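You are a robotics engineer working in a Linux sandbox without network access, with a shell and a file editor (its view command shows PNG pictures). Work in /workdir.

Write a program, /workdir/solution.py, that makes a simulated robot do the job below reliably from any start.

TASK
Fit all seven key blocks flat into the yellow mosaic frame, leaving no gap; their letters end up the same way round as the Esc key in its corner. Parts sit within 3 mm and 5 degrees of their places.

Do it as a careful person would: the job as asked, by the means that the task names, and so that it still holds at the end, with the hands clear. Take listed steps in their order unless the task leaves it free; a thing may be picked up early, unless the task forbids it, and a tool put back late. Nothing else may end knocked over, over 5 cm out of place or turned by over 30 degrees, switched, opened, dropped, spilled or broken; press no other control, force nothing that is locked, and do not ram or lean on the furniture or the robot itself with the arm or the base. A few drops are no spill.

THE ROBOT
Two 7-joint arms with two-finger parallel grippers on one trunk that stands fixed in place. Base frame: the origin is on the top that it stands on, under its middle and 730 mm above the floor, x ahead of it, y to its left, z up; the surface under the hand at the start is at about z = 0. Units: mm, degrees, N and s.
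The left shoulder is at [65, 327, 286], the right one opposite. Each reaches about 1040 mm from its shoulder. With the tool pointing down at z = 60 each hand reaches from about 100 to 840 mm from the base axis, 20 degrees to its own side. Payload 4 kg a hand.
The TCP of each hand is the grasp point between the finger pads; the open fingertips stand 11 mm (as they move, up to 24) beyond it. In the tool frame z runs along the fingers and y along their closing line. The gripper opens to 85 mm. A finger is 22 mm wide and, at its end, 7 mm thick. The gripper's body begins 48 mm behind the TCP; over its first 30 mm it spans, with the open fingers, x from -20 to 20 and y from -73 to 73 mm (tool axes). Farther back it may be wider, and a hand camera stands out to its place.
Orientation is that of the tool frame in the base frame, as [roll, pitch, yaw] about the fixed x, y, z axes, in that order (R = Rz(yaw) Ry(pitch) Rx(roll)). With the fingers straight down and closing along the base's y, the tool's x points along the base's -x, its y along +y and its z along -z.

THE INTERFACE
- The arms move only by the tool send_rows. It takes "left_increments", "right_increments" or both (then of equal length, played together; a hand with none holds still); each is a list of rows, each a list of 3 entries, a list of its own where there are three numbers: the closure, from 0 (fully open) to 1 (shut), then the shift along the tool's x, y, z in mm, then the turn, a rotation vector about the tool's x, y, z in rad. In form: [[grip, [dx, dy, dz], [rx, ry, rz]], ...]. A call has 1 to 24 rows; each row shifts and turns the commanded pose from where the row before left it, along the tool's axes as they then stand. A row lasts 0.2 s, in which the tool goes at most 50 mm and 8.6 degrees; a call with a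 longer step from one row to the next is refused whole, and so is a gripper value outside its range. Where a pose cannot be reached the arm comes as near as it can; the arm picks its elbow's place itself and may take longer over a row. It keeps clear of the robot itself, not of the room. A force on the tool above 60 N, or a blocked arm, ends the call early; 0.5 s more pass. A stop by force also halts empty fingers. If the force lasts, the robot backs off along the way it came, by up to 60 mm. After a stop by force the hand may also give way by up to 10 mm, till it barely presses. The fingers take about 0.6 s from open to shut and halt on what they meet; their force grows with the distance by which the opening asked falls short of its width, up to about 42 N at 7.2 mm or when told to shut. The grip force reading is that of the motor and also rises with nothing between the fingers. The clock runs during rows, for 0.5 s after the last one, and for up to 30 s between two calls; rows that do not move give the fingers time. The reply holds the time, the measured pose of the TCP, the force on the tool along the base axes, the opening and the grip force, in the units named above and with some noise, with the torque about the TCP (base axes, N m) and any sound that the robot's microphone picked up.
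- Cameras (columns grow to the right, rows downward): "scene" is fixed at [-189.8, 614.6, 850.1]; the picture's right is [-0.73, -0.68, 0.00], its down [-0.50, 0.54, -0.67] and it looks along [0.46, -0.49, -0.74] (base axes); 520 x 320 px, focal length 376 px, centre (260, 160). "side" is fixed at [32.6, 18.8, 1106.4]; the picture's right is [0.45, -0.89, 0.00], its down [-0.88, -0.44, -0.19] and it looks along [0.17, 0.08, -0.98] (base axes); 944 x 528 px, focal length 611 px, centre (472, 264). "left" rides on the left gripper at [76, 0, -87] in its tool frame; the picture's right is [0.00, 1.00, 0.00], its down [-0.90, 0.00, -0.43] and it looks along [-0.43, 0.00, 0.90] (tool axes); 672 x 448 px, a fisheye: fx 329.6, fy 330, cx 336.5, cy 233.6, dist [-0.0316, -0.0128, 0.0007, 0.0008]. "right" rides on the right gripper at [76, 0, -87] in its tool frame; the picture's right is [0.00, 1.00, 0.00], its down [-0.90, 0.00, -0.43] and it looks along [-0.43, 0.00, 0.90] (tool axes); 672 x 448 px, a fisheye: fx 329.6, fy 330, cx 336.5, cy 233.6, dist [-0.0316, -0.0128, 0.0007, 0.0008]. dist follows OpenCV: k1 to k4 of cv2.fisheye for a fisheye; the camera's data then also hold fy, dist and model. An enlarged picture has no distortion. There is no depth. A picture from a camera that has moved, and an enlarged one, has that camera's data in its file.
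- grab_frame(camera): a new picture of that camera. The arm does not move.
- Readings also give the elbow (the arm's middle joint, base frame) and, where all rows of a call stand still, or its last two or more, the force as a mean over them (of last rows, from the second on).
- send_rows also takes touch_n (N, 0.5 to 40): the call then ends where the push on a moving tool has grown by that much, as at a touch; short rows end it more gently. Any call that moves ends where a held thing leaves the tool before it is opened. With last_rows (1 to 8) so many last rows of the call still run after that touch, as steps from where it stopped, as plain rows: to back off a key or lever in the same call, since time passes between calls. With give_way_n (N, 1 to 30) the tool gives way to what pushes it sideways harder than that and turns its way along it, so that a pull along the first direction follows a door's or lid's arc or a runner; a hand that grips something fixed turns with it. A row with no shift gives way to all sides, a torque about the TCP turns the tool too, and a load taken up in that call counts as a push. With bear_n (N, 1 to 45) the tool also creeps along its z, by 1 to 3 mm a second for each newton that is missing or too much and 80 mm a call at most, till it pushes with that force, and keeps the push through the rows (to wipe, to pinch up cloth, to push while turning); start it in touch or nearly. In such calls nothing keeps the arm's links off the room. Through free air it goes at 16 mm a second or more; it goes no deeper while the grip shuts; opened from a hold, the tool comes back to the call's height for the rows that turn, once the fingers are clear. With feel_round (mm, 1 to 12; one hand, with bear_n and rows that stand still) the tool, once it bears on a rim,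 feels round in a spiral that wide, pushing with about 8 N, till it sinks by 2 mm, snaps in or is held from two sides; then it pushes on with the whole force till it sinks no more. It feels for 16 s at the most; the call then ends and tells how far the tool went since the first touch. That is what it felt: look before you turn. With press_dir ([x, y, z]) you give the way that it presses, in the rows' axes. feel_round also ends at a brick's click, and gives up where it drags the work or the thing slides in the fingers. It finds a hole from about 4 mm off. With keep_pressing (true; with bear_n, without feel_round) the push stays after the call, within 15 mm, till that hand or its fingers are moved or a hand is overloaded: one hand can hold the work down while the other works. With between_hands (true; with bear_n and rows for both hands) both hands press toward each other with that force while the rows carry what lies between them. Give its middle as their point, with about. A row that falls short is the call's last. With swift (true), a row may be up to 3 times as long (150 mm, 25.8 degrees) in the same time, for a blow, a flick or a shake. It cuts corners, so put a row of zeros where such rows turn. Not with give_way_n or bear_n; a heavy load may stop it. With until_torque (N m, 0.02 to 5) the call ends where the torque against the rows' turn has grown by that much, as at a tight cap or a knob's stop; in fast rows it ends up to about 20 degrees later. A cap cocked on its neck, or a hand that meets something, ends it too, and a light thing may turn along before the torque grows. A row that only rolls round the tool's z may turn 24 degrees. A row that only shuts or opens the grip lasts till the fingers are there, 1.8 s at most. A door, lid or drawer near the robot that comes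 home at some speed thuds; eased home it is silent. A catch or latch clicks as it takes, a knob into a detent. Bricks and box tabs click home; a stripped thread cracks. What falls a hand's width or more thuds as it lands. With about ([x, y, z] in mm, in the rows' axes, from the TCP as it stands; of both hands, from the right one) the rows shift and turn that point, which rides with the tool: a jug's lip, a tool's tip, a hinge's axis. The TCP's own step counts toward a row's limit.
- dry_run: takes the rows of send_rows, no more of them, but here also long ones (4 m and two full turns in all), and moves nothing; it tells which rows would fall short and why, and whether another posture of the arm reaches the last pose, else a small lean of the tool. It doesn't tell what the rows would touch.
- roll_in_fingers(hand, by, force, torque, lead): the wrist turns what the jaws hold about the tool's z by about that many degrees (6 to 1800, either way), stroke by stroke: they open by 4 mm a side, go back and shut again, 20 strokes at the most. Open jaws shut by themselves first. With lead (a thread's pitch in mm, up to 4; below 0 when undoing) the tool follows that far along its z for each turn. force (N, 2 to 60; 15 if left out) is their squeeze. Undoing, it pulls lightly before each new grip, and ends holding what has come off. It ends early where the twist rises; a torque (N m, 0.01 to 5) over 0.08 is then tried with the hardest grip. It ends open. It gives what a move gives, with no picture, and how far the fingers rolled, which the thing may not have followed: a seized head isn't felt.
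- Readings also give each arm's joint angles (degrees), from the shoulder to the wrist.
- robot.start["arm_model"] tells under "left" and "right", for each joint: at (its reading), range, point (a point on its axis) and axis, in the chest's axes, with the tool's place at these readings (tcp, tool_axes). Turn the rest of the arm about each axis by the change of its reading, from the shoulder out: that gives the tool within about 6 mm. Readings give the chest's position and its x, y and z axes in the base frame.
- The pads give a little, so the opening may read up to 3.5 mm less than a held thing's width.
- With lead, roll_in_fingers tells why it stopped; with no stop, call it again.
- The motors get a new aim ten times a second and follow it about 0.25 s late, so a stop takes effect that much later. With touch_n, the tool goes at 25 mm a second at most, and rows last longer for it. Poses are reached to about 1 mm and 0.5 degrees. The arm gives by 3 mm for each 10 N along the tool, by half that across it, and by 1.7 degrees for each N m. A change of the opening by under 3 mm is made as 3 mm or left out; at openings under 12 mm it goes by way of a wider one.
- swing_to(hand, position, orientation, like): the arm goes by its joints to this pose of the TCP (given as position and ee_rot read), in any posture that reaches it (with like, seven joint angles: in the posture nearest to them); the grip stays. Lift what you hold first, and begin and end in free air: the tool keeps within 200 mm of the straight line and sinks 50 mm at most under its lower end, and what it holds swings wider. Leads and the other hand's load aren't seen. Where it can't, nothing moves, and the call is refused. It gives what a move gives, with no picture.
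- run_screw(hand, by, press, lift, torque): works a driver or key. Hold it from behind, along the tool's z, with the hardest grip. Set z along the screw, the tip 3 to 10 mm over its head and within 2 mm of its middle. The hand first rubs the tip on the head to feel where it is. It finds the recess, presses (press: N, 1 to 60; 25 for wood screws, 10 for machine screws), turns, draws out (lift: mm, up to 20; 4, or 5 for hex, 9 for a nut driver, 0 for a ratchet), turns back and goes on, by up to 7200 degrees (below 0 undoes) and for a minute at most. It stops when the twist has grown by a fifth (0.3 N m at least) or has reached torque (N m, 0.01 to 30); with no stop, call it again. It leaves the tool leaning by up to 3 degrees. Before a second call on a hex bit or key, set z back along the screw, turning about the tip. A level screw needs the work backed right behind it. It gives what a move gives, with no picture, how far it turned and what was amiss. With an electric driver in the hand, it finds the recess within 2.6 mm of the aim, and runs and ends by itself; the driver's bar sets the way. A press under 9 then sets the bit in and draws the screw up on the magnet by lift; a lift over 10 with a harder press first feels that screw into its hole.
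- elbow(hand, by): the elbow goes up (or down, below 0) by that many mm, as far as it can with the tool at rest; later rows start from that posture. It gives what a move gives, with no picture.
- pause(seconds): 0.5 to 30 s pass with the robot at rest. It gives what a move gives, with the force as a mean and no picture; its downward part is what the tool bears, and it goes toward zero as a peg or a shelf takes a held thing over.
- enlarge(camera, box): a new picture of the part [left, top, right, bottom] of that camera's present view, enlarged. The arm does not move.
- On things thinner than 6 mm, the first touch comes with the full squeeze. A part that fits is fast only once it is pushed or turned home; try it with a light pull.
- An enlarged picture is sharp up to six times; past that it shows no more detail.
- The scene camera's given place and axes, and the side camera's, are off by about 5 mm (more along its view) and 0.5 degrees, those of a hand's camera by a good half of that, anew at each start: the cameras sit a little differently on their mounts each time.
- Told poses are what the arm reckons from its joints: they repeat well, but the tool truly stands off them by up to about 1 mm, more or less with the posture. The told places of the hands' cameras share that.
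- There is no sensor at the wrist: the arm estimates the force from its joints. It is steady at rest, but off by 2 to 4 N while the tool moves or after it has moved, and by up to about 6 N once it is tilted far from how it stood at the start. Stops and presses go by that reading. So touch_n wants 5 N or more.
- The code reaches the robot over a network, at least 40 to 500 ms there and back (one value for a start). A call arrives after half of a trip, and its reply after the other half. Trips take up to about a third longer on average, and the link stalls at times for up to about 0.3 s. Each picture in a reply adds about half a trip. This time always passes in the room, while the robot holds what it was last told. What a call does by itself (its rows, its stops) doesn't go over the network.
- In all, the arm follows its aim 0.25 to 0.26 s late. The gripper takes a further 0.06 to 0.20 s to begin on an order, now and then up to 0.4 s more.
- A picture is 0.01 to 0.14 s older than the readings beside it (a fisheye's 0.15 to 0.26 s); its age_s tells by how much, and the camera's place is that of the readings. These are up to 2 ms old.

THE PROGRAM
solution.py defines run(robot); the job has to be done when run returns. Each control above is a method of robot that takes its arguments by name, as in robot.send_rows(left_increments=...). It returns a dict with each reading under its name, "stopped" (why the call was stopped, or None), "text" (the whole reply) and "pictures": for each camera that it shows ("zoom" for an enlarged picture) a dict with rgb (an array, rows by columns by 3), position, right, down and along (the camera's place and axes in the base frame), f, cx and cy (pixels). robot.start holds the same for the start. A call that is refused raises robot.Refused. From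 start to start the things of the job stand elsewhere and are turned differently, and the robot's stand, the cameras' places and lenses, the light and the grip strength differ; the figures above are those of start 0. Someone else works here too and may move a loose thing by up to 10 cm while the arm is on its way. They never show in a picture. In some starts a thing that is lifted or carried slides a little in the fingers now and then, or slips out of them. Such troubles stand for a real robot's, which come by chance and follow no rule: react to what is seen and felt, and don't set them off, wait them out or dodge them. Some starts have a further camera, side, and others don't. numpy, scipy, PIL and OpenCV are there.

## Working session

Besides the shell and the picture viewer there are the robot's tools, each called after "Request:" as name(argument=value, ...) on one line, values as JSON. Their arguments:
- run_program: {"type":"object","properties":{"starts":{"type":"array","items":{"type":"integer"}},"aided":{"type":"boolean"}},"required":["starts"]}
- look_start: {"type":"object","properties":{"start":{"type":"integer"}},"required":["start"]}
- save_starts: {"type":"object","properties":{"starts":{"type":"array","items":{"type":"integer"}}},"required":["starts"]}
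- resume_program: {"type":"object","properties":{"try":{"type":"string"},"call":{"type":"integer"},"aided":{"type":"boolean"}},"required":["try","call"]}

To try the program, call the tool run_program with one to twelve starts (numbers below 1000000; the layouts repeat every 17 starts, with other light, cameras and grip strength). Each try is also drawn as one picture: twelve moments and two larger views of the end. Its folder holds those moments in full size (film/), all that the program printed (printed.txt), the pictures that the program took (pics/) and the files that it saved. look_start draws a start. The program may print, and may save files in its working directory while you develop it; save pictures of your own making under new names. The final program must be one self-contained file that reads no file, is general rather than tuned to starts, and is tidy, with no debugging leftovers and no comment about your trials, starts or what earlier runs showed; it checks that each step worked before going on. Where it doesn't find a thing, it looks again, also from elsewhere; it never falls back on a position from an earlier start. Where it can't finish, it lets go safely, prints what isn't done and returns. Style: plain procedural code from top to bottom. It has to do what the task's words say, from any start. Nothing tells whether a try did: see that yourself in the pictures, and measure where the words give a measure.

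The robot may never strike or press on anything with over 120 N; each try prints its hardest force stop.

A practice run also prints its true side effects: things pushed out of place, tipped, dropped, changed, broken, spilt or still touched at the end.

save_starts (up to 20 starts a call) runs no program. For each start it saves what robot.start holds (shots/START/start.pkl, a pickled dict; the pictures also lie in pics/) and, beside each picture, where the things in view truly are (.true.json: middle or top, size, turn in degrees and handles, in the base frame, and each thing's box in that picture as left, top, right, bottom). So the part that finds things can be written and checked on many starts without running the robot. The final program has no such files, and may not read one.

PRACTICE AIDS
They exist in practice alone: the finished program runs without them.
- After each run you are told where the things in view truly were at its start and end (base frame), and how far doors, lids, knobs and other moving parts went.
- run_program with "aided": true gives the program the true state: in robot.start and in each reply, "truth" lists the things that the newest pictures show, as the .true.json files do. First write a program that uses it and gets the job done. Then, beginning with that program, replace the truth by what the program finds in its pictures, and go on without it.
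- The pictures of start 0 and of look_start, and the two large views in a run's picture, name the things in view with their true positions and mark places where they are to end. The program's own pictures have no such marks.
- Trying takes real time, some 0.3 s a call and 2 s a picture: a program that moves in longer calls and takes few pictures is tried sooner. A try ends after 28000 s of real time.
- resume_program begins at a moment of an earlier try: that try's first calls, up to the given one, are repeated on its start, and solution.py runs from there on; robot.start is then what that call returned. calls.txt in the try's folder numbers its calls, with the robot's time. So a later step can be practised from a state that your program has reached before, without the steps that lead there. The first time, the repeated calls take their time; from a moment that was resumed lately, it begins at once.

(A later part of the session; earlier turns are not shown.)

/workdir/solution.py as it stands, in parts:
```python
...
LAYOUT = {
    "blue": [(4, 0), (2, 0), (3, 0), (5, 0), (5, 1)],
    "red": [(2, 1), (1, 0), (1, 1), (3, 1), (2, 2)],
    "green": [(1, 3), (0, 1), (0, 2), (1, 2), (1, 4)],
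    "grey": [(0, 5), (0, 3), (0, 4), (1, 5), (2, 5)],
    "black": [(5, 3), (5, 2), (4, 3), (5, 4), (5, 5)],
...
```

Request:
run_program(starts=[112,113,114,115,116,117,118,119,120,121,122,123])

```text
start 112: the program ran to its end; ended at 476 s after 246 calls; force stops 0; side effects: none; picture: runs/031_start112/film.png
truly, at the start (base frame, mm): mosaic frame middle [482.0, -52.0, 14.0], turned 88.0 degrees; blue key block middle [455.0, -240.0, 22.0], turned -104.0 degrees; red key block middle [354.0, -211.0, 26.0], turned 73.0 degrees; cream key block middle [360.0, 175.0, 26.0], turned 55.0 degrees; green key block middle [367.0, -368.0, 26.0], turned -37.0 degrees; black key block middle [400.0, 366.0, 22.0], turned 83.0 degrees; orange key block middle [293.0, 285.0, 26.0], turned 6.0 degrees; grey key block middle [298.0, 379.0, 22.0], turned 104.0 degrees; left block board middle [348.0, 230.0, 5.0], turned -90.0 degrees; right block board middle [286.0, -320.0, 5.0], turned -111.0 degrees
truly, at the end (base frame, mm): mosaic frame middle [482.0, -51.0, 14.0], turned 88.0 degrees; blue key block middle [445.0, -30.0, 28.0], turned 88.0 degrees; red key block middle [453.0, -61.0, 28.0], turned 88.0 degrees; cream key block middle [474.0, -43.0, 28.0], turned 88.0 degrees; green key block middle [481.0, -90.0, 28.0], turned 87.0 degrees; black key block middle [503.0, -13.0, 28.0], turned 88.0 degrees; orange key block middle [522.0, -44.0, 28.0], turned 88.0 degrees; grey key block middle [511.0, -82.0, 28.0], turned 88.0 degrees
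move_block blue: the fingers did not close on it
move_block blue: it is not where it was
Done: all seven blocks lie flat in the frame.

start 113: the program ran to its end; ended at 411 s after 229 calls; force stops 0; side effects: none; picture: runs/031_start113/film.png
truly, at the start (base frame, mm): mosaic frame middle [483.0, 32.0, 14.0], turned -24.0 degrees; blue key block middle [454.0, -280.0, 26.0], turned -128.0 degrees; red key block middle [296.0, -339.0, 26.0], turned -169.0 degrees; cream key block middle [359.0, 279.0, 26.0], turned 39.0 degrees; green key block middle [471.0, -160.0, 24.0], turned -168.0 degrees; black key block middle [391.0, 419.0, 26.0], turned -128.0 degrees; orange key block middle [282.0, 385.0, 26.0], turned -17.0 degrees; grey key block middle [467.0, 328.0, 25.0], turned 109.0 degrees; right block board middle [345.0, -257.0, 5.0], turned -110.0 degrees; left block board middle [342.0, 304.0, 5.0], turned -95.0 degrees
truly, at the end (base frame, mm): mosaic frame middle [483.0, 32.0, 14.0], turned -24.0 degrees; blue key block middle [517.0, 60.0, 28.0], turned -24.0 degrees; red key block middle [486.0, 63.0, 28.0], turned -24.0 degrees; cream key block middle [495.0, 37.0, 28.0], turned -24.0 degrees; green key block middle [448.0, 48.0, 28.0], turned -24.0 degrees; black key block middle [511.0, -1.0, 28.0], turned -24.0 degrees; orange key block middle [477.0, -7.0, 28.0], turned -24.0 degrees; grey key block middle [445.0, 18.0, 28.0], turned -24.0 degrees
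Done: all seven blocks lie flat in the frame.

start 114: the program ran to its end; ended at 546 s after 269 calls; force stops 0; side effects: none; picture: runs/031_start114/film.png
truly, at the start (base frame, mm): mosaic frame middle [239.0, 190.0, 14.0], turned -11.0 degrees; blue key block middle [428.0, -65.0, 26.0], turned 96.0 degrees; red key block middle [274.0, 15.0, 26.0], turned -13.0 degrees; cream key block middle [355.0, 365.0, 25.0], turned -55.0 degrees; green key block middle [307.0, -199.0, 26.0], turned 93.0 degrees; black key block middle [335.0, 620.0, 26.0], turned -83.0 degrees; orange key block middle [253.0, 386.0, 26.0], turned -12.0 degrees; grey key block middle [336.0, 522.0, 26.0], turned 144.0 degrees; left block board middle [303.0, 496.0, 5.0], turned -90.0 degrees; right block board middle [315.0, -89.0, 5.0], turned -79.0 degrees
truly, at the end (base frame, mm): mosaic frame middle [239.0, 190.0, 14.0], turned -11.0 degrees; blue key block middle [265.0, 224.0, 28.0], turned -11.0 degrees; red key block middle [234.0, 220.0, 28.0], turned -11.0 degrees; cream key block middle [249.0, 197.0, 28.0], turned -11.0 degrees; green key block middle [200.0, 197.0, 28.0], turned -11.0 degrees; black key block middle [272.0, 164.0, 28.0], turned -10.0 degrees; orange key block middle [240.0, 150.0, 28.0], turned -10.0 degrees; grey key block middle [205.0, 166.0, 28.0], turned -11.0 degrees
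move_block blue: stopped in row 10 (right hand): the held thing left the tool; the commanded pose is now the measured one
move_block green: stopped in row 4 (right hand): the held thing left the tool; the commanded pose is now the measured one
Done: all seven blocks lie flat in the frame.

start 115: the program ran to its end; ended at 447 s after 237 calls; force stops 0; side effects: none; picture: runs/031_start115/film.png
truly, at the start (base frame, mm): mosaic frame middle [378.0, -288.0, 14.0], turned 84.0 degrees; blue key block middle [383.0, -547.0, 26.0], turned 122.0 degrees; red key block middle [322.0, -437.0, 26.0], turned 98.0 degrees; cream key block middle [294.0, 40.0, 26.0], turned 46.0 degrees; green key block middle [379.0, -660.0, 26.0], turned -113.0 degrees; black key block middle [426.0, -91.0, 26.0], turned 169.0 degrees; orange key block middle [401.0, 39.0, 26.0], turned -107.0 degrees; grey key block middle [404.0, 137.0, 26.0], turned -116.0 degrees; right block board middle [348.0, -540.0, 5.0], turned -90.0 degrees; left block board middle [347.0, 17.0, 5.0], turned -80.0 degrees
truly, at the end (base frame, mm): mosaic frame middle [378.0, -288.0, 14.0], turned 84.0 degrees; blue key block middle [341.0, -265.0, 28.0], turned 84.0 degrees; red key block middle [348.0, -295.0, 28.0], turned 84.0 degrees; cream key block middle [370.0, -279.0, 28.0], turned 84.0 degrees; green key block middle [373.0, -327.0, 28.0], turned 84.0 degrees; black key block middle [401.0, -252.0, 28.0], turned 84.0 degrees; orange key block middle [417.0, -282.0, 28.0], turned 84.0 degrees; grey key block middle [404.0, -320.0, 28.0], turned 84.0 degrees
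move_block red: it is not where it was
Done: all seven blocks lie flat in the frame.

start 116: the program ran to its end; ended at 552 s after 247 calls; force stops 0; side effects: none; picture: runs/031_start116/film.png
truly, at the start (base frame, mm): mosaic frame middle [385.0, 150.0, 14.0], turned -11.0 degrees; blue key block middle [318.0, -278.0, 21.0], turned -3.0 degrees; red key block middle [483.0, -18.0, 23.0], turned 6.0 degrees; cream key block middle [350.0, 397.0, 26.0], turned -86.0 degrees; green key block middle [398.0, -192.0, 26.0], turned 90.0 degrees; black key block middle [310.0, 288.0, 26.0], turned 96.0 degrees; orange key block middle [468.0, 522.0, 23.0], turned -130.0 degrees; grey key block middle [494.0, 342.0, 21.0], turned -19.0 degrees; left block board middle [342.0, 422.0, 5.0], turned -85.0 degrees; right block board middle [350.0, -132.0, 5.0], turned -89.0 degrees
truly, at the end (base frame, mm): mosaic frame middle [385.0, 150.0, 14.0], turned -11.0 degrees; blue key block middle [412.0, 184.0, 28.0], turned -11.0 degrees; red key block middle [381.0, 181.0, 28.0], turned -11.0 degrees; cream key block middle [395.0, 158.0, 28.0], turned -11.0 degrees; green key block middle [347.0, 158.0, 28.0], turned -12.0 degrees; black key block middle [419.0, 124.0, 28.0], turned -11.0 degrees; orange key block middle [387.0, 110.0, 28.0], turned -11.0 degrees; grey key block middle [350.0, 128.0, 28.0], turned -11.0 degrees
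move_block cream: stopped in row 5 (left hand): the held thing left the tool; the commanded pose is now the measured one
Done: all seven blocks lie flat in the frame.

start 117: the program ran to its end; ended at 402 s after 220 calls; force stops 0; side effects: none; picture: runs/031_start117/film.png
truly, at the start (base frame, mm): mosaic frame middle [467.0, 10.0, 14.0], turned 138.0 degrees; blue key block middle [448.0, -319.0, 26.0], turned -171.0 degrees; red key block middle [347.0, -382.0, 23.0], turned 1.0 degrees; cream key block middle [289.0, 320.0, 26.0], turned -108.0 degrees; green key block middle [323.0, -267.0, 26.0], turned 177.0 degrees; black key block middle [401.0, 283.0, 26.0], turned 116.0 degrees; orange key block middle [396.0, 475.0, 26.0], turned -103.0 degrees; grey key block middle [463.0, 404.0, 24.0], turned 18.0 degrees; right block board middle [365.0, -247.0, 5.0], turned -92.0 degrees; left block board middle [315.0, 363.0, 5.0], turned -106.0 degrees
truly, at the end (base frame, mm): mosaic frame middle [467.0, 10.0, 14.0], turned 138.0 degrees; blue key block middle [427.0, -6.0, 28.0], turned 138.0 degrees; red key block middle [455.0, -18.0, 28.0], turned 137.0 degrees; cream key block middle [454.0, 9.0, 28.0], turned 138.0 degrees; green key block middle [495.0, -16.0, 28.0], turned 137.0 degrees; black key block middle [451.0, 50.0, 28.0], turned 138.0 degrees; orange key block middle [486.0, 44.0, 28.0], turned 138.0 degrees; grey key block middle [508.0, 12.0, 28.0], turned 137.0 degrees
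Done: all seven blocks lie flat in the frame.

start 118: the program ran to its end; ended at 475 s after 261 calls; force stops 0; side effects: none; picture: runs/031_start118/film.png
truly, at the start (base frame, mm): mosaic frame middle [300.0, 190.0, 14.0], turned 71.0 degrees; blue key block middle [368.0, 37.0, 17.0], turned -22.0 degrees; red key block middle [217.0, -133.0, 26.0], turned -87.0 degrees; cream key block middle [193.0, 438.0, 26.0], turned -167.0 degrees; green key block middle [310.0, -207.0, 26.0], turned -146.0 degrees; black key block middle [375.0, 447.0, 22.0], turned 112.0 degrees; orange key block middle [183.0, 549.0, 26.0], turned 4.0 degrees; grey key block middle [362.0, 585.0, 26.0], turned 88.0 degrees; right block board middle [260.0, -109.0, 5.0], turned -94.0 degrees; left block board middle [236.0, 492.0, 5.0], turned -92.0 degrees
truly, at the end (base frame, mm): mosaic frame middle [300.0, 190.0, 14.0], turned 71.0 degrees; blue key block middle [270.0, 221.0, 28.0], turned 71.0 degrees; red key block middle [269.0, 190.0, 28.0], turned 71.0 degrees; cream key block middle [295.0, 201.0, 28.0], turned 71.0 degrees; green key block middle [287.0, 153.0, 28.0], turned 70.0 degrees; black key block middle [331.0, 219.0, 28.0], turned 71.0 degrees; orange key block middle [339.0, 185.0, 28.0], turned 71.0 degrees; grey key block middle [317.0, 153.0, 28.0], turned 71.0 degrees
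move_block green: the fingers did not close on it
move_block green: it is not where it was
Done: all seven blocks lie flat in the frame.

start 119: the program ran to its end; ended at 424 s after 228 calls; force stops 0; side effects: none; picture: runs/031_start119/film.png
truly, at the start (base frame, mm): mosaic frame middle [260.0, 69.0, 14.0], turned 35.0 degrees; blue key block middle [353.0, -317.0, 26.0], turned -138.0 degrees; red key block middle [268.0, -189.0, 26.0], turned 160.0 degrees; cream key block middle [308.0, 319.0, 26.0], turned -111.0 degrees; green key block middle [394.0, -199.0, 26.0], turned -16.0 degrees; black key block middle [392.0, 321.0, 26.0], turned 161.0 degrees; orange key block middle [261.0, 516.0, 26.0], turned -126.0 degrees; grey key block middle [427.0, 478.0, 26.0], turned -129.0 degrees; right block board middle [320.0, -228.0, 5.0], turned -106.0 degrees; left block board middle [313.0, 433.0, 5.0], turned -85.0 degrees
truly, at the end (base frame, mm): mosaic frame middle [260.0, 69.0, 14.0], turned 35.0 degrees; blue key block middle [254.0, 112.0, 28.0], turned 35.0 degrees; red key block middle [235.0, 86.0, 28.0], turned 35.0 degrees; cream key block middle [262.0, 81.0, 28.0], turned 35.0 degrees; green key block middle [228.0, 46.0, 28.0], turned 35.0 degrees; black key block middle [303.0, 75.0, 28.0], turned 36.0 degrees; orange key block middle [290.0, 42.0, 28.0], turned 35.0 degrees; grey key block middle [253.0, 29.0, 28.0], turned 35.0 degrees
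Done: all seven blocks lie flat in the frame.

start 120: the program ran to its end; ended at 484 s after 256 calls; force stops 0; side effects: none; picture: runs/031_start120/film.png
truly, at the start (base frame, mm): mosaic frame middle [387.0, 179.0, 14.0], turned -165.0 degrees; blue key block middle [412.0, -136.0, 26.0], turned 35.0 degrees; red key block middle [240.0, -45.0, 26.0], turned 53.0 degrees; cream key block middle [291.0, 411.0, 26.0], turned 20.0 degrees; green key block middle [273.0, -152.0, 26.0], turned 37.0 degrees; black key block middle [423.0, 401.0, 23.0], turned -124.0 degrees; orange key block middle [235.0, 549.0, 26.0], turned -8.0 degrees; grey key block middle [350.0, 579.0, 26.0], turned -11.0 degrees; right block board middle [299.0, -143.0, 5.0], turned -78.0 degrees; left block board middle [288.0, 475.0, 5.0], turned -89.0 degrees
truly, at the end (base frame, mm): mosaic frame middle [387.0, 179.0, 14.0], turned -165.0 degrees; blue key block middle [379.0, 137.0, 28.0], turned -165.0 degrees; red key block middle [404.0, 154.0, 28.0], turned -165.0 degrees; cream key block middle [381.0, 167.0, 28.0], turned -165.0 degrees; green key block middle [425.0, 189.0, 28.0], turned -165.0 degrees; black key block middle [346.0, 187.0, 28.0], turned -165.0 degrees; orange key block middle [368.0, 213.0, 28.0], turned -165.0 degrees; grey key block middle [407.0, 215.0, 28.0], turned -165.0 degrees
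move_block red: the fingers did not close on it
move_block red: it is not where it was
Done: all seven blocks lie flat in the frame.

start 121: the program ran to its end; ended at 493 s after 255 calls; force stops 0; side effects: none; picture: runs/031_start121/film.png
truly, at the start (base frame, mm): mosaic frame middle [270.0, 189.0, 14.0], turned 157.0 degrees; blue key block middle [462.0, -84.0, 18.0], turned -71.0 degrees; red key block middle [321.0, 38.0, 24.0], turned -111.0 degrees; cream key block middle [429.0, 327.0, 17.0], turned 154.0 degrees; green key block middle [364.0, -185.0, 26.0], turned -90.0 degrees; black key block middle [439.0, 445.0, 22.0], turned -149.0 degrees; orange key block middle [281.0, 616.0, 22.0], turned 180.0 degrees; grey key block middle [322.0, 404.0, 26.0], turned 167.0 degrees; left block board middle [298.0, 480.0, 5.0], turned -90.0 degrees; right block board middle [296.0, -108.0, 5.0], turned -73.0 degrees
truly, at the end (base frame, mm): mosaic frame middle [270.0, 189.0, 14.0], turned 157.0 degrees; blue key block middle [237.0, 160.0, 28.0], turned 157.0 degrees; red key block middle [268.0, 158.0, 28.0], turned 157.0 degrees; cream key block middle [258.0, 182.0, 28.0], turned 158.0 degrees; green key block middle [305.0, 173.0, 28.0], turned 157.0 degrees; black key block middle [241.0, 221.0, 28.0], turned 157.0 degrees; orange key block middle [275.0, 227.0, 28.0], turned 157.0 degrees; grey key block middle [307.0, 204.0, 28.0], turned 157.0 degrees
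Done: all seven blocks lie flat in the frame.

start 122: the program ran to its end; ended at 563 s after 308 calls; force stops 0; side effects: none; picture: runs/031_start122/film.png
truly, at the start (base frame, mm): mosaic frame middle [325.0, 118.0, 14.0], turned -42.0 degrees; blue key block middle [279.0, -75.0, 26.0], turned 62.0 degrees; red key block middle [221.0, 2.0, 26.0], turned -151.0 degrees; cream key block middle [529.0, 340.0, 26.0], turned -145.0 degrees; green key block middle [83.0, -151.0, 26.0], turned 153.0 degrees; black key block middle [546.0, 242.0, 26.0], turned 41.0 degrees; orange key block middle [566.0, 422.0, 26.0], turned -42.0 degrees; grey key block middle [692.0, 324.0, 26.0], turned 74.0 degrees; left block board middle [562.0, 344.0, 5.0], turned -138.0 degrees; right block board middle [179.0, -86.0, 5.0], turned -134.0 degrees
truly, at the end (base frame, mm): mosaic frame middle [325.0, 118.0, 14.0], turned -42.0 degrees; blue key block middle [365.0, 134.0, 28.0], turned -41.0 degrees; red key block middle [337.0, 146.0, 28.0], turned -42.0 degrees; cream key block middle [338.0, 119.0, 28.0], turned -41.0 degrees; green key block middle [296.0, 144.0, 28.0], turned -42.0 degrees; black key block middle [341.0, 78.0, 28.0], turned -41.0 degrees; orange key block middle [306.0, 83.0, 28.0], turned -41.0 degrees; grey key block middle [283.0, 116.0, 28.0], turned -42.0 degrees
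move_block red: stopped in row 4 (right hand): the held thing left the tool; the commanded pose is now the measured one
move_block black: the fingers met something on their way
move_block black: it is not where it was
move_block orange: stopped in row 11 (left hand): the held thing left the tool; the commanded pose is now the measured one
move_block cream: stopped in row 6 (left hand): the held thing left the tool; the commanded pose is now the measured one
Done: all seven blocks lie flat in the frame.

start 123: the program ran to its end; ended at 402 s after 232 calls; force stops 0; side effects: none; picture: runs/031_start123/film.png
truly, at the start (base frame, mm): mosaic frame middle [368.0, 196.0, 14.0], turned 10.0 degrees; blue key block middle [435.0, -128.0, 25.0], turned 68.0 degrees; red key block middle [391.0, 46.0, 26.0], turned -85.0 degrees; cream key block middle [242.0, 614.0, 26.0], turned -175.0 degrees; green key block middle [279.0, 40.0, 23.0], turned 1.0 degrees; black key block middle [397.0, 453.0, 22.0], turned 4.0 degrees; orange key block middle [329.0, 565.0, 26.0], turned -3.0 degrees; grey key block middle [316.0, 349.0, 21.0], turned -160.0 degrees; left block board middle [261.0, 495.0, 5.0], turned -85.0 degrees; right block board middle [303.0, -96.0, 5.0], turned -82.0 degrees
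truly, at the end (base frame, mm): mosaic frame middle [368.0, 196.0, 14.0], turned 10.0 degrees; blue key block middle [380.0, 237.0, 28.0], turned 10.0 degrees; red key block middle [354.0, 223.0, 28.0], turned 10.0 degrees; cream key block middle [376.0, 206.0, 28.0], turned 10.0 degrees; green key block middle [330.0, 189.0, 28.0], turned 9.0 degrees; black key block middle [409.0, 183.0, 28.0], turned 10.0 degrees; orange key block middle [384.0, 159.0, 28.0], turned 10.0 degrees; grey key block middle [344.0, 162.0, 28.0], turned 10.0 degrees
Done: all seven blocks lie flat in the frame.
```

```bash
cd /workdir && cat > dev2/chk031.py <<'EOF'
import numpy as np
names="blue red cream green black orange grey".split()
E={
112:[(482,-51,88),(445,-30,88),(453,-61,88),(474,-43,88),(481,-90,87),(503,-13,88),(522,-44,88),(511,-82,88)],
113:[(483,32,-24),(517,60,-24),(486,63,-24),(495,37,-24),(448,48,-24),(511,-1,-24),(477,-7,-24),(445,18,-24)],
114:[(239,190,-11),(265,224,-11),(234,220,-11),(249,197,-11),(200,197,-11),(272,164,-10),(240,150,-10),(205,166,-11)],
115:[(378,-288,84),(341,-265,84),(348,-295,84),(370,-279,84),(373,-327,84),(401,-252,84),(417,-282,84),(404,-320,84)],
116:[(385,150,-11),(412,184,-11),(381,181,-11),(395,158,-11),(347,158,-12),(419,124,-11),(387,110,-11),(350,128,-11)],
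117:[(467,10,138),(427,-6,138),(455,-18,137),(454,9,138),(495,-16,137),(451,50,138),(486,44,138),(508,12,137)],
118:[(300,190,71),(270,221,71),(269,190,71),(295,201,71),(287,153,70),(331,219,71),(339,185,71),(317,153,71)],
119:[(260,69,35),(254,112,35),(235,86,35),(262,81,35),(228,46,35),(303,75,36),(290,42,35),(253,29,35)],
120:[(387,179,-165),(379,137,-165),(404,154,-165),(381,167,-165),(425,189,-165),(346,187,-165),(368,213,-165),(407,215,-165)],
121:[(270,189,157),(237,160,157),(268,158,157),(258,182,158),(305,173,157),(241,221,157),(275,227,157),(307,204,157)],
122:[(325,118,-42),(365,134,-41),(337,146,-42),(338,119,-41),(296,144,-42),(341,78,-41),(306,83,-41),(283,116,-42)],
123:[(368,196,10),(380,237,10),(354,223,10),(376,206,10),(330,189,9),(409,183,10),(384,159,10),(344,162,10)],
}
#MORE
import sys; sys.path.insert(0,'/workdir')
import solution as S
def nominal(n):
    c=np.array(S.LAYOUT[n],float); m=(c.min(0)+c.max(0))/2
    return np.array([(m[0]-2.5)*19.05,(2.5-m[1])*19.05])
for s,r in E.items():
    fx,fy,fa=r[0]; a=np.radians(fa); R=np.array([[np.cos(a),np.sin(a)],[-np.sin(a),np.cos(a)]])
    loc=[R@(np.array(b[:2])-[fx,fy]) for b in r[1:]]
    d=[np.linalg.norm(l-nominal(n)) for l,n in zip(loc,names)]
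    print(s,'worst mm %.1f'%max(d),'worst deg',max(abs(b[2]-fa) for b in r[1:]))
EOF
python dev2/chk031.py
```

```text
112 worst mm 2.2 worst deg 1
113 worst mm 1.4 worst deg 0
114 worst mm 1.6 worst deg 1
115 worst mm 1.5 worst deg 0
116 worst mm 1.6 worst deg 1
117 worst mm 0.9 worst deg 1
118 worst mm 1.6 worst deg 1
119 worst mm 1.4 worst deg 1
120 worst mm 1.2 worst deg 0
121 worst mm 2.0 worst deg 1
122 worst mm 1.6 worst deg 1
123 worst mm 1.2 worst deg 1
```

View /workdir/runs/031_start122/film.png

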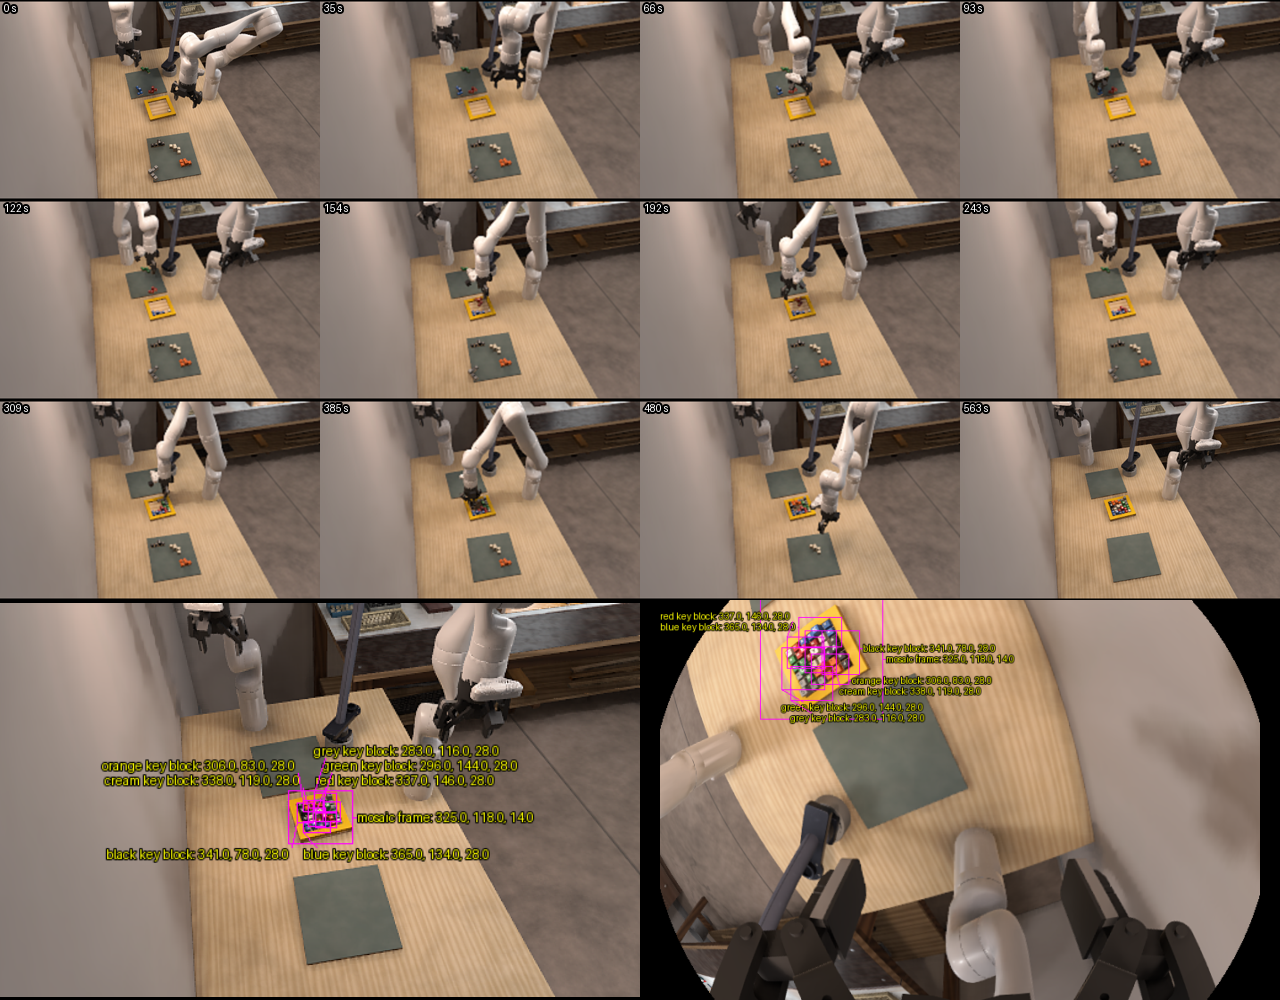

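Request:
run_program(starts=[124,125,126,127,128])

```text
start 124: the program ran to its end; ended at 422 s after 208 calls; force stops 0; side effects: none; picture: runs/032_start124/film.png
truly, at the start (base frame, mm): mosaic frame middle [395.0, -230.0, 14.0], turned -56.0 degrees; blue key block middle [439.0, -600.0, 26.0], turned 175.0 degrees; red key block middle [363.0, -403.0, 23.0], turned -77.0 degrees; cream key block middle [315.0, 39.0, 26.0], turned -154.0 degrees; green key block middle [288.0, -585.0, 26.0], turned -101.0 degrees; black key block middle [418.0, 5.0, 26.0], turned -126.0 degrees; orange key block middle [476.0, 97.0, 22.0], turned 116.0 degrees; grey key block middle [295.0, 189.0, 20.0], turned 30.0 degrees; left block board middle [339.0, 38.0, 5.0], turned -92.0 degrees; right block board middle [348.0, -548.0, 5.0], turned -109.0 degrees
truly, at the end (base frame, mm): mosaic frame middle [395.0, -230.0, 14.0], turned -56.0 degrees; blue key block middle [438.0, -225.0, 28.0], turned -56.0 degrees; red key block middle [414.0, -206.0, 28.0], turned -56.0 degrees; cream key block middle [408.0, -233.0, 28.0], turned -57.0 degrees; green key block middle [374.0, -198.0, 28.0], turned -57.0 degrees; black key block middle [400.0, -273.0, 28.0], turned -56.0 degrees; orange key block middle [369.0, -259.0, 28.0], turned -57.0 degrees; grey key block middle [355.0, -221.0, 28.0], turned -57.0 degrees
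Done: all seven blocks lie flat in the frame.

start 125: the program ran to its end; ended at 420 s after 227 calls; force stops 0; side effects: none; picture: runs/032_start125/film.png
truly, at the start (base frame, mm): mosaic frame middle [362.0, 171.0, 14.0], turned -8.0 degrees; blue key block middle [423.0, -124.0, 26.0], turned 39.0 degrees; red key block middle [345.0, -253.0, 26.0], turned 175.0 degrees; cream key block middle [332.0, 322.0, 26.0], turned -172.0 degrees; green key block middle [392.0, 4.0, 22.0], turned -134.0 degrees; black key block middle [454.0, 318.0, 26.0], turned 159.0 degrees; orange key block middle [378.0, 542.0, 26.0], turned -179.0 degrees; grey key block middle [279.0, 515.0, 26.0], turned -159.0 degrees; left block board middle [348.0, 418.0, 5.0], turned -89.0 degrees; right block board middle [371.0, -143.0, 5.0], turned -84.0 degrees
truly, at the end (base frame, mm): mosaic frame middle [362.0, 171.0, 14.0], turned -8.0 degrees; blue key block middle [387.0, 207.0, 28.0], turned -8.0 degrees; red key block middle [357.0, 201.0, 28.0], turned -8.0 degrees; cream key block middle [374.0, 179.0, 28.0], turned -8.0 degrees; green key block middle [324.0, 176.0, 28.0], turned -9.0 degrees; black key block middle [398.0, 147.0, 28.0], turned -8.0 degrees; orange key block middle [366.0, 132.0, 28.0], turned -8.0 degrees; grey key block middle [329.0, 146.0, 28.0], turned -8.0 degrees
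Done: all seven blocks lie flat in the frame.

start 126: the program ran to its end; ended at 454 s after 225 calls; force stops 0; side effects: none; picture: runs/032_start126/film.png
truly, at the start (base frame, mm): mosaic frame middle [342.0, 106.0, 14.0], turned -11.0 degrees; blue key block middle [360.0, -147.0, 26.0], turned -156.0 degrees; red key block middle [250.0, -202.0, 26.0], turned 89.0 degrees; cream key block middle [232.0, 361.0, 26.0], turned 89.0 degrees; green key block middle [332.0, -326.0, 26.0], turned -121.0 degrees; black key block middle [303.0, 280.0, 25.0], turned 159.0 degrees; orange key block middle [313.0, 461.0, 26.0], turned -39.0 degrees; grey key block middle [400.0, 450.0, 26.0], turned -179.0 degrees; right block board middle [309.0, -211.0, 5.0], turned -85.0 degrees; left block board middle [295.0, 412.0, 5.0], turned -98.0 degrees
truly, at the end (base frame, mm): mosaic frame middle [342.0, 106.0, 14.0], turned -11.0 degrees; blue key block middle [369.0, 140.0, 28.0], turned -11.0 degrees; red key block middle [338.0, 136.0, 28.0], turned -11.0 degrees; cream key block middle [353.0, 114.0, 28.0], turned -11.0 degrees; green key block middle [304.0, 114.0, 28.0], turned -12.0 degrees; black key block middle [375.0, 80.0, 28.0], turned -11.0 degrees; orange key block middle [343.0, 66.0, 28.0], turned -11.0 degrees; grey key block middle [308.0, 84.0, 28.0], turned -12.0 degrees
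Done: all seven blocks lie flat in the frame.

start 127: the program ran to its end; ended at 519 s after 277 calls; force stops 0; side effects: none; picture: runs/032_start127/film.png
truly, at the start (base frame, mm): mosaic frame middle [240.0, 200.0, 14.0], turned 62.0 degrees; blue key block middle [393.0, 85.0, 18.0], turned -2.0 degrees; red key block middle [250.0, 29.0, 25.0], turned -86.0 degrees; cream key block middle [285.0, 358.0, 26.0], turned 174.0 degrees; green key block middle [314.0, -188.0, 26.0], turned 40.0 degrees; black key block middle [298.0, 447.0, 26.0], turned 6.0 degrees; orange key block middle [257.0, 530.0, 26.0], turned -98.0 degrees; grey key block middle [321.0, 626.0, 20.0], turned 29.0 degrees; left block board middle [285.0, 475.0, 5.0], turned -89.0 degrees; right block board middle [336.0, -92.0, 5.0], turned -83.0 degrees
truly, at the end (base frame, mm): mosaic frame middle [240.0, 200.0, 14.0], turned 62.0 degrees; blue key block middle [215.0, 235.0, 28.0], turned 62.0 degrees; red key block middle [210.0, 205.0, 28.0], turned 62.0 degrees; cream key block middle [236.0, 213.0, 28.0], turned 62.0 degrees; green key block middle [222.0, 166.0, 28.0], turned 62.0 degrees; black key block middle [275.0, 224.0, 28.0], turned 62.0 degrees; orange key block middle [278.0, 190.0, 28.0], turned 62.0 degrees; grey key block middle [252.0, 161.0, 28.0], turned 62.0 degrees
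move_block grey: stopped in row 6 (left hand): the held thing left the tool; the commanded pose is now the measured one
move_block cream: stopped in row 4 (left hand): the held thing left the tool; the commanded pose is now the measured one
Done: all seven blocks lie flat in the frame.

start 128: the program ran to its end; ended at 416 s after 236 calls; force stops 0; side effects: none; picture: runs/032_start128/film.png
truly, at the start (base frame, mm): mosaic frame middle [411.0, 222.0, 14.0], turned -95.0 degrees; blue key block middle [436.0, -129.0, 26.0], turned 17.0 degrees; red key block middle [351.0, -217.0, 26.0], turned -24.0 degrees; cream key block middle [290.0, 389.0, 26.0], turned 155.0 degrees; green key block middle [441.0, 23.0, 26.0], turned 115.0 degrees; black key block middle [440.0, 405.0, 26.0], turned 171.0 degrees; orange key block middle [396.0, 519.0, 26.0], turned 69.0 degrees; grey key block middle [382.0, 620.0, 26.0], turned 50.0 degrees; right block board middle [370.0, -101.0, 5.0], turned -77.0 degrees; left block board middle [332.0, 479.0, 5.0], turned -87.0 degrees
truly, at the end (base frame, mm): mosaic frame middle [411.0, 222.0, 14.0], turned -95.0 degrees; blue key block middle [448.0, 199.0, 28.0], turned -95.0 degrees; red key block middle [440.0, 230.0, 28.0], turned -95.0 degrees; cream key block middle [419.0, 213.0, 28.0], turned -95.0 degrees; green key block middle [415.0, 261.0, 28.0], turned -95.0 degrees; black key block middle [388.0, 186.0, 28.0], turned -94.0 degrees; orange key block middle [371.0, 215.0, 28.0], turned -95.0 degrees; grey key block middle [385.0, 254.0, 28.0], turned -96.0 degrees
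Done: all seven blocks lie flat in the frame.
```

```bash
cd /workdir && python - <<'EOF'
s=open('dev2/chk031.py').read().replace('#MORE','''E.update({
124:[(395,-230,-56),(438,-225,-56),(414,-206,-56),(408,-233,-57),(374,-198,-57),(400,-273,-56),(369,-259,-57),(355,-221,-57)],
125:[(362,171,-8),(387,207,-8),(357,201,-8),(374,179,-8),(324,176,-9),(398,147,-8),(366,132,-8),(329,146,-8)],
126:[(342,106,-11),(369,140,-11),(338,136,-11),(353,114,-11),(304,114,-12),(375,80,-11),(343,66,-11),(308,84,-12)],
127:[(240,200,62),(215,235,62),(210,205,62),(236,213,62),(222,166,62),(275,224,62),(278,190,62),(252,161,62)],
128:[(411,222,-95),(448,199,-95),(440,230,-95),(419,213,-95),(415,261,-95),(388,186,-94),(371,215,-95),(385,254,-96)],
})''')
open('dev2/chk031.py','w').write(s)
EOF
python dev2/chk031.py | tail -5; cat runs/031_*/printed.txt runs/032_*/printed.txt | sed 's/move_block [a-z]*: //; s/stopped in row.*hand): //' | sort | uniq -c; md5sum solution.py runs/032_start128/solution.py; grep -n "open(\|pickle\|# dev\|truth" solution.py; cp runs/032_start127/pics/$(ls runs/032_start127/pics | grep zoom.png | tail -1) dev2/x.png
```

```text
124 worst mm 1.3 worst deg 1
125 worst mm 1.2 worst deg 1
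126 worst mm 1.3 worst deg 1
127 worst mm 0.8 worst deg 0
128 worst mm 1.5 worst deg 1
     17 Done: all seven blocks lie flat in the frame.
      5 it is not where it was
      3 the fingers did not close on it
      1 the fingers met something on their way
      8 the held thing left the tool; the commanded pose is now the measured one
6496e9d6364260cc305197304105dc89  solution.py
6496e9d6364260cc305197304105dc89  runs/032_start128/solution.py
```

View /workdir/dev2/x.png

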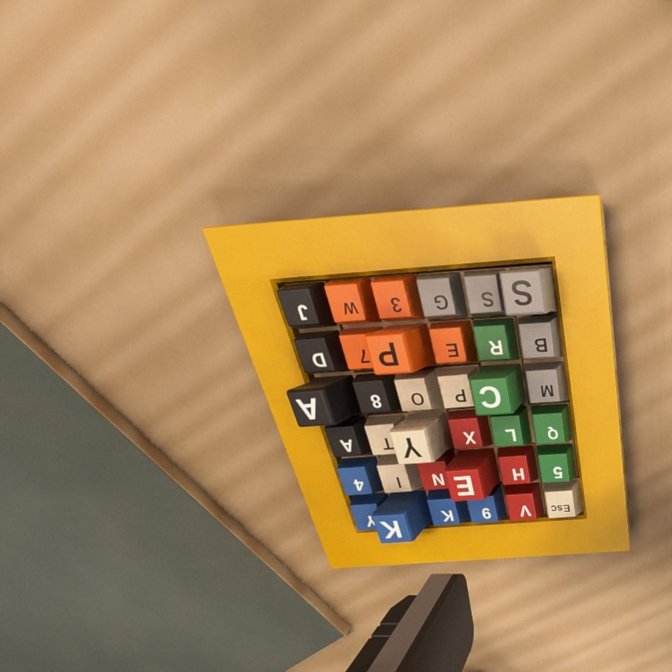

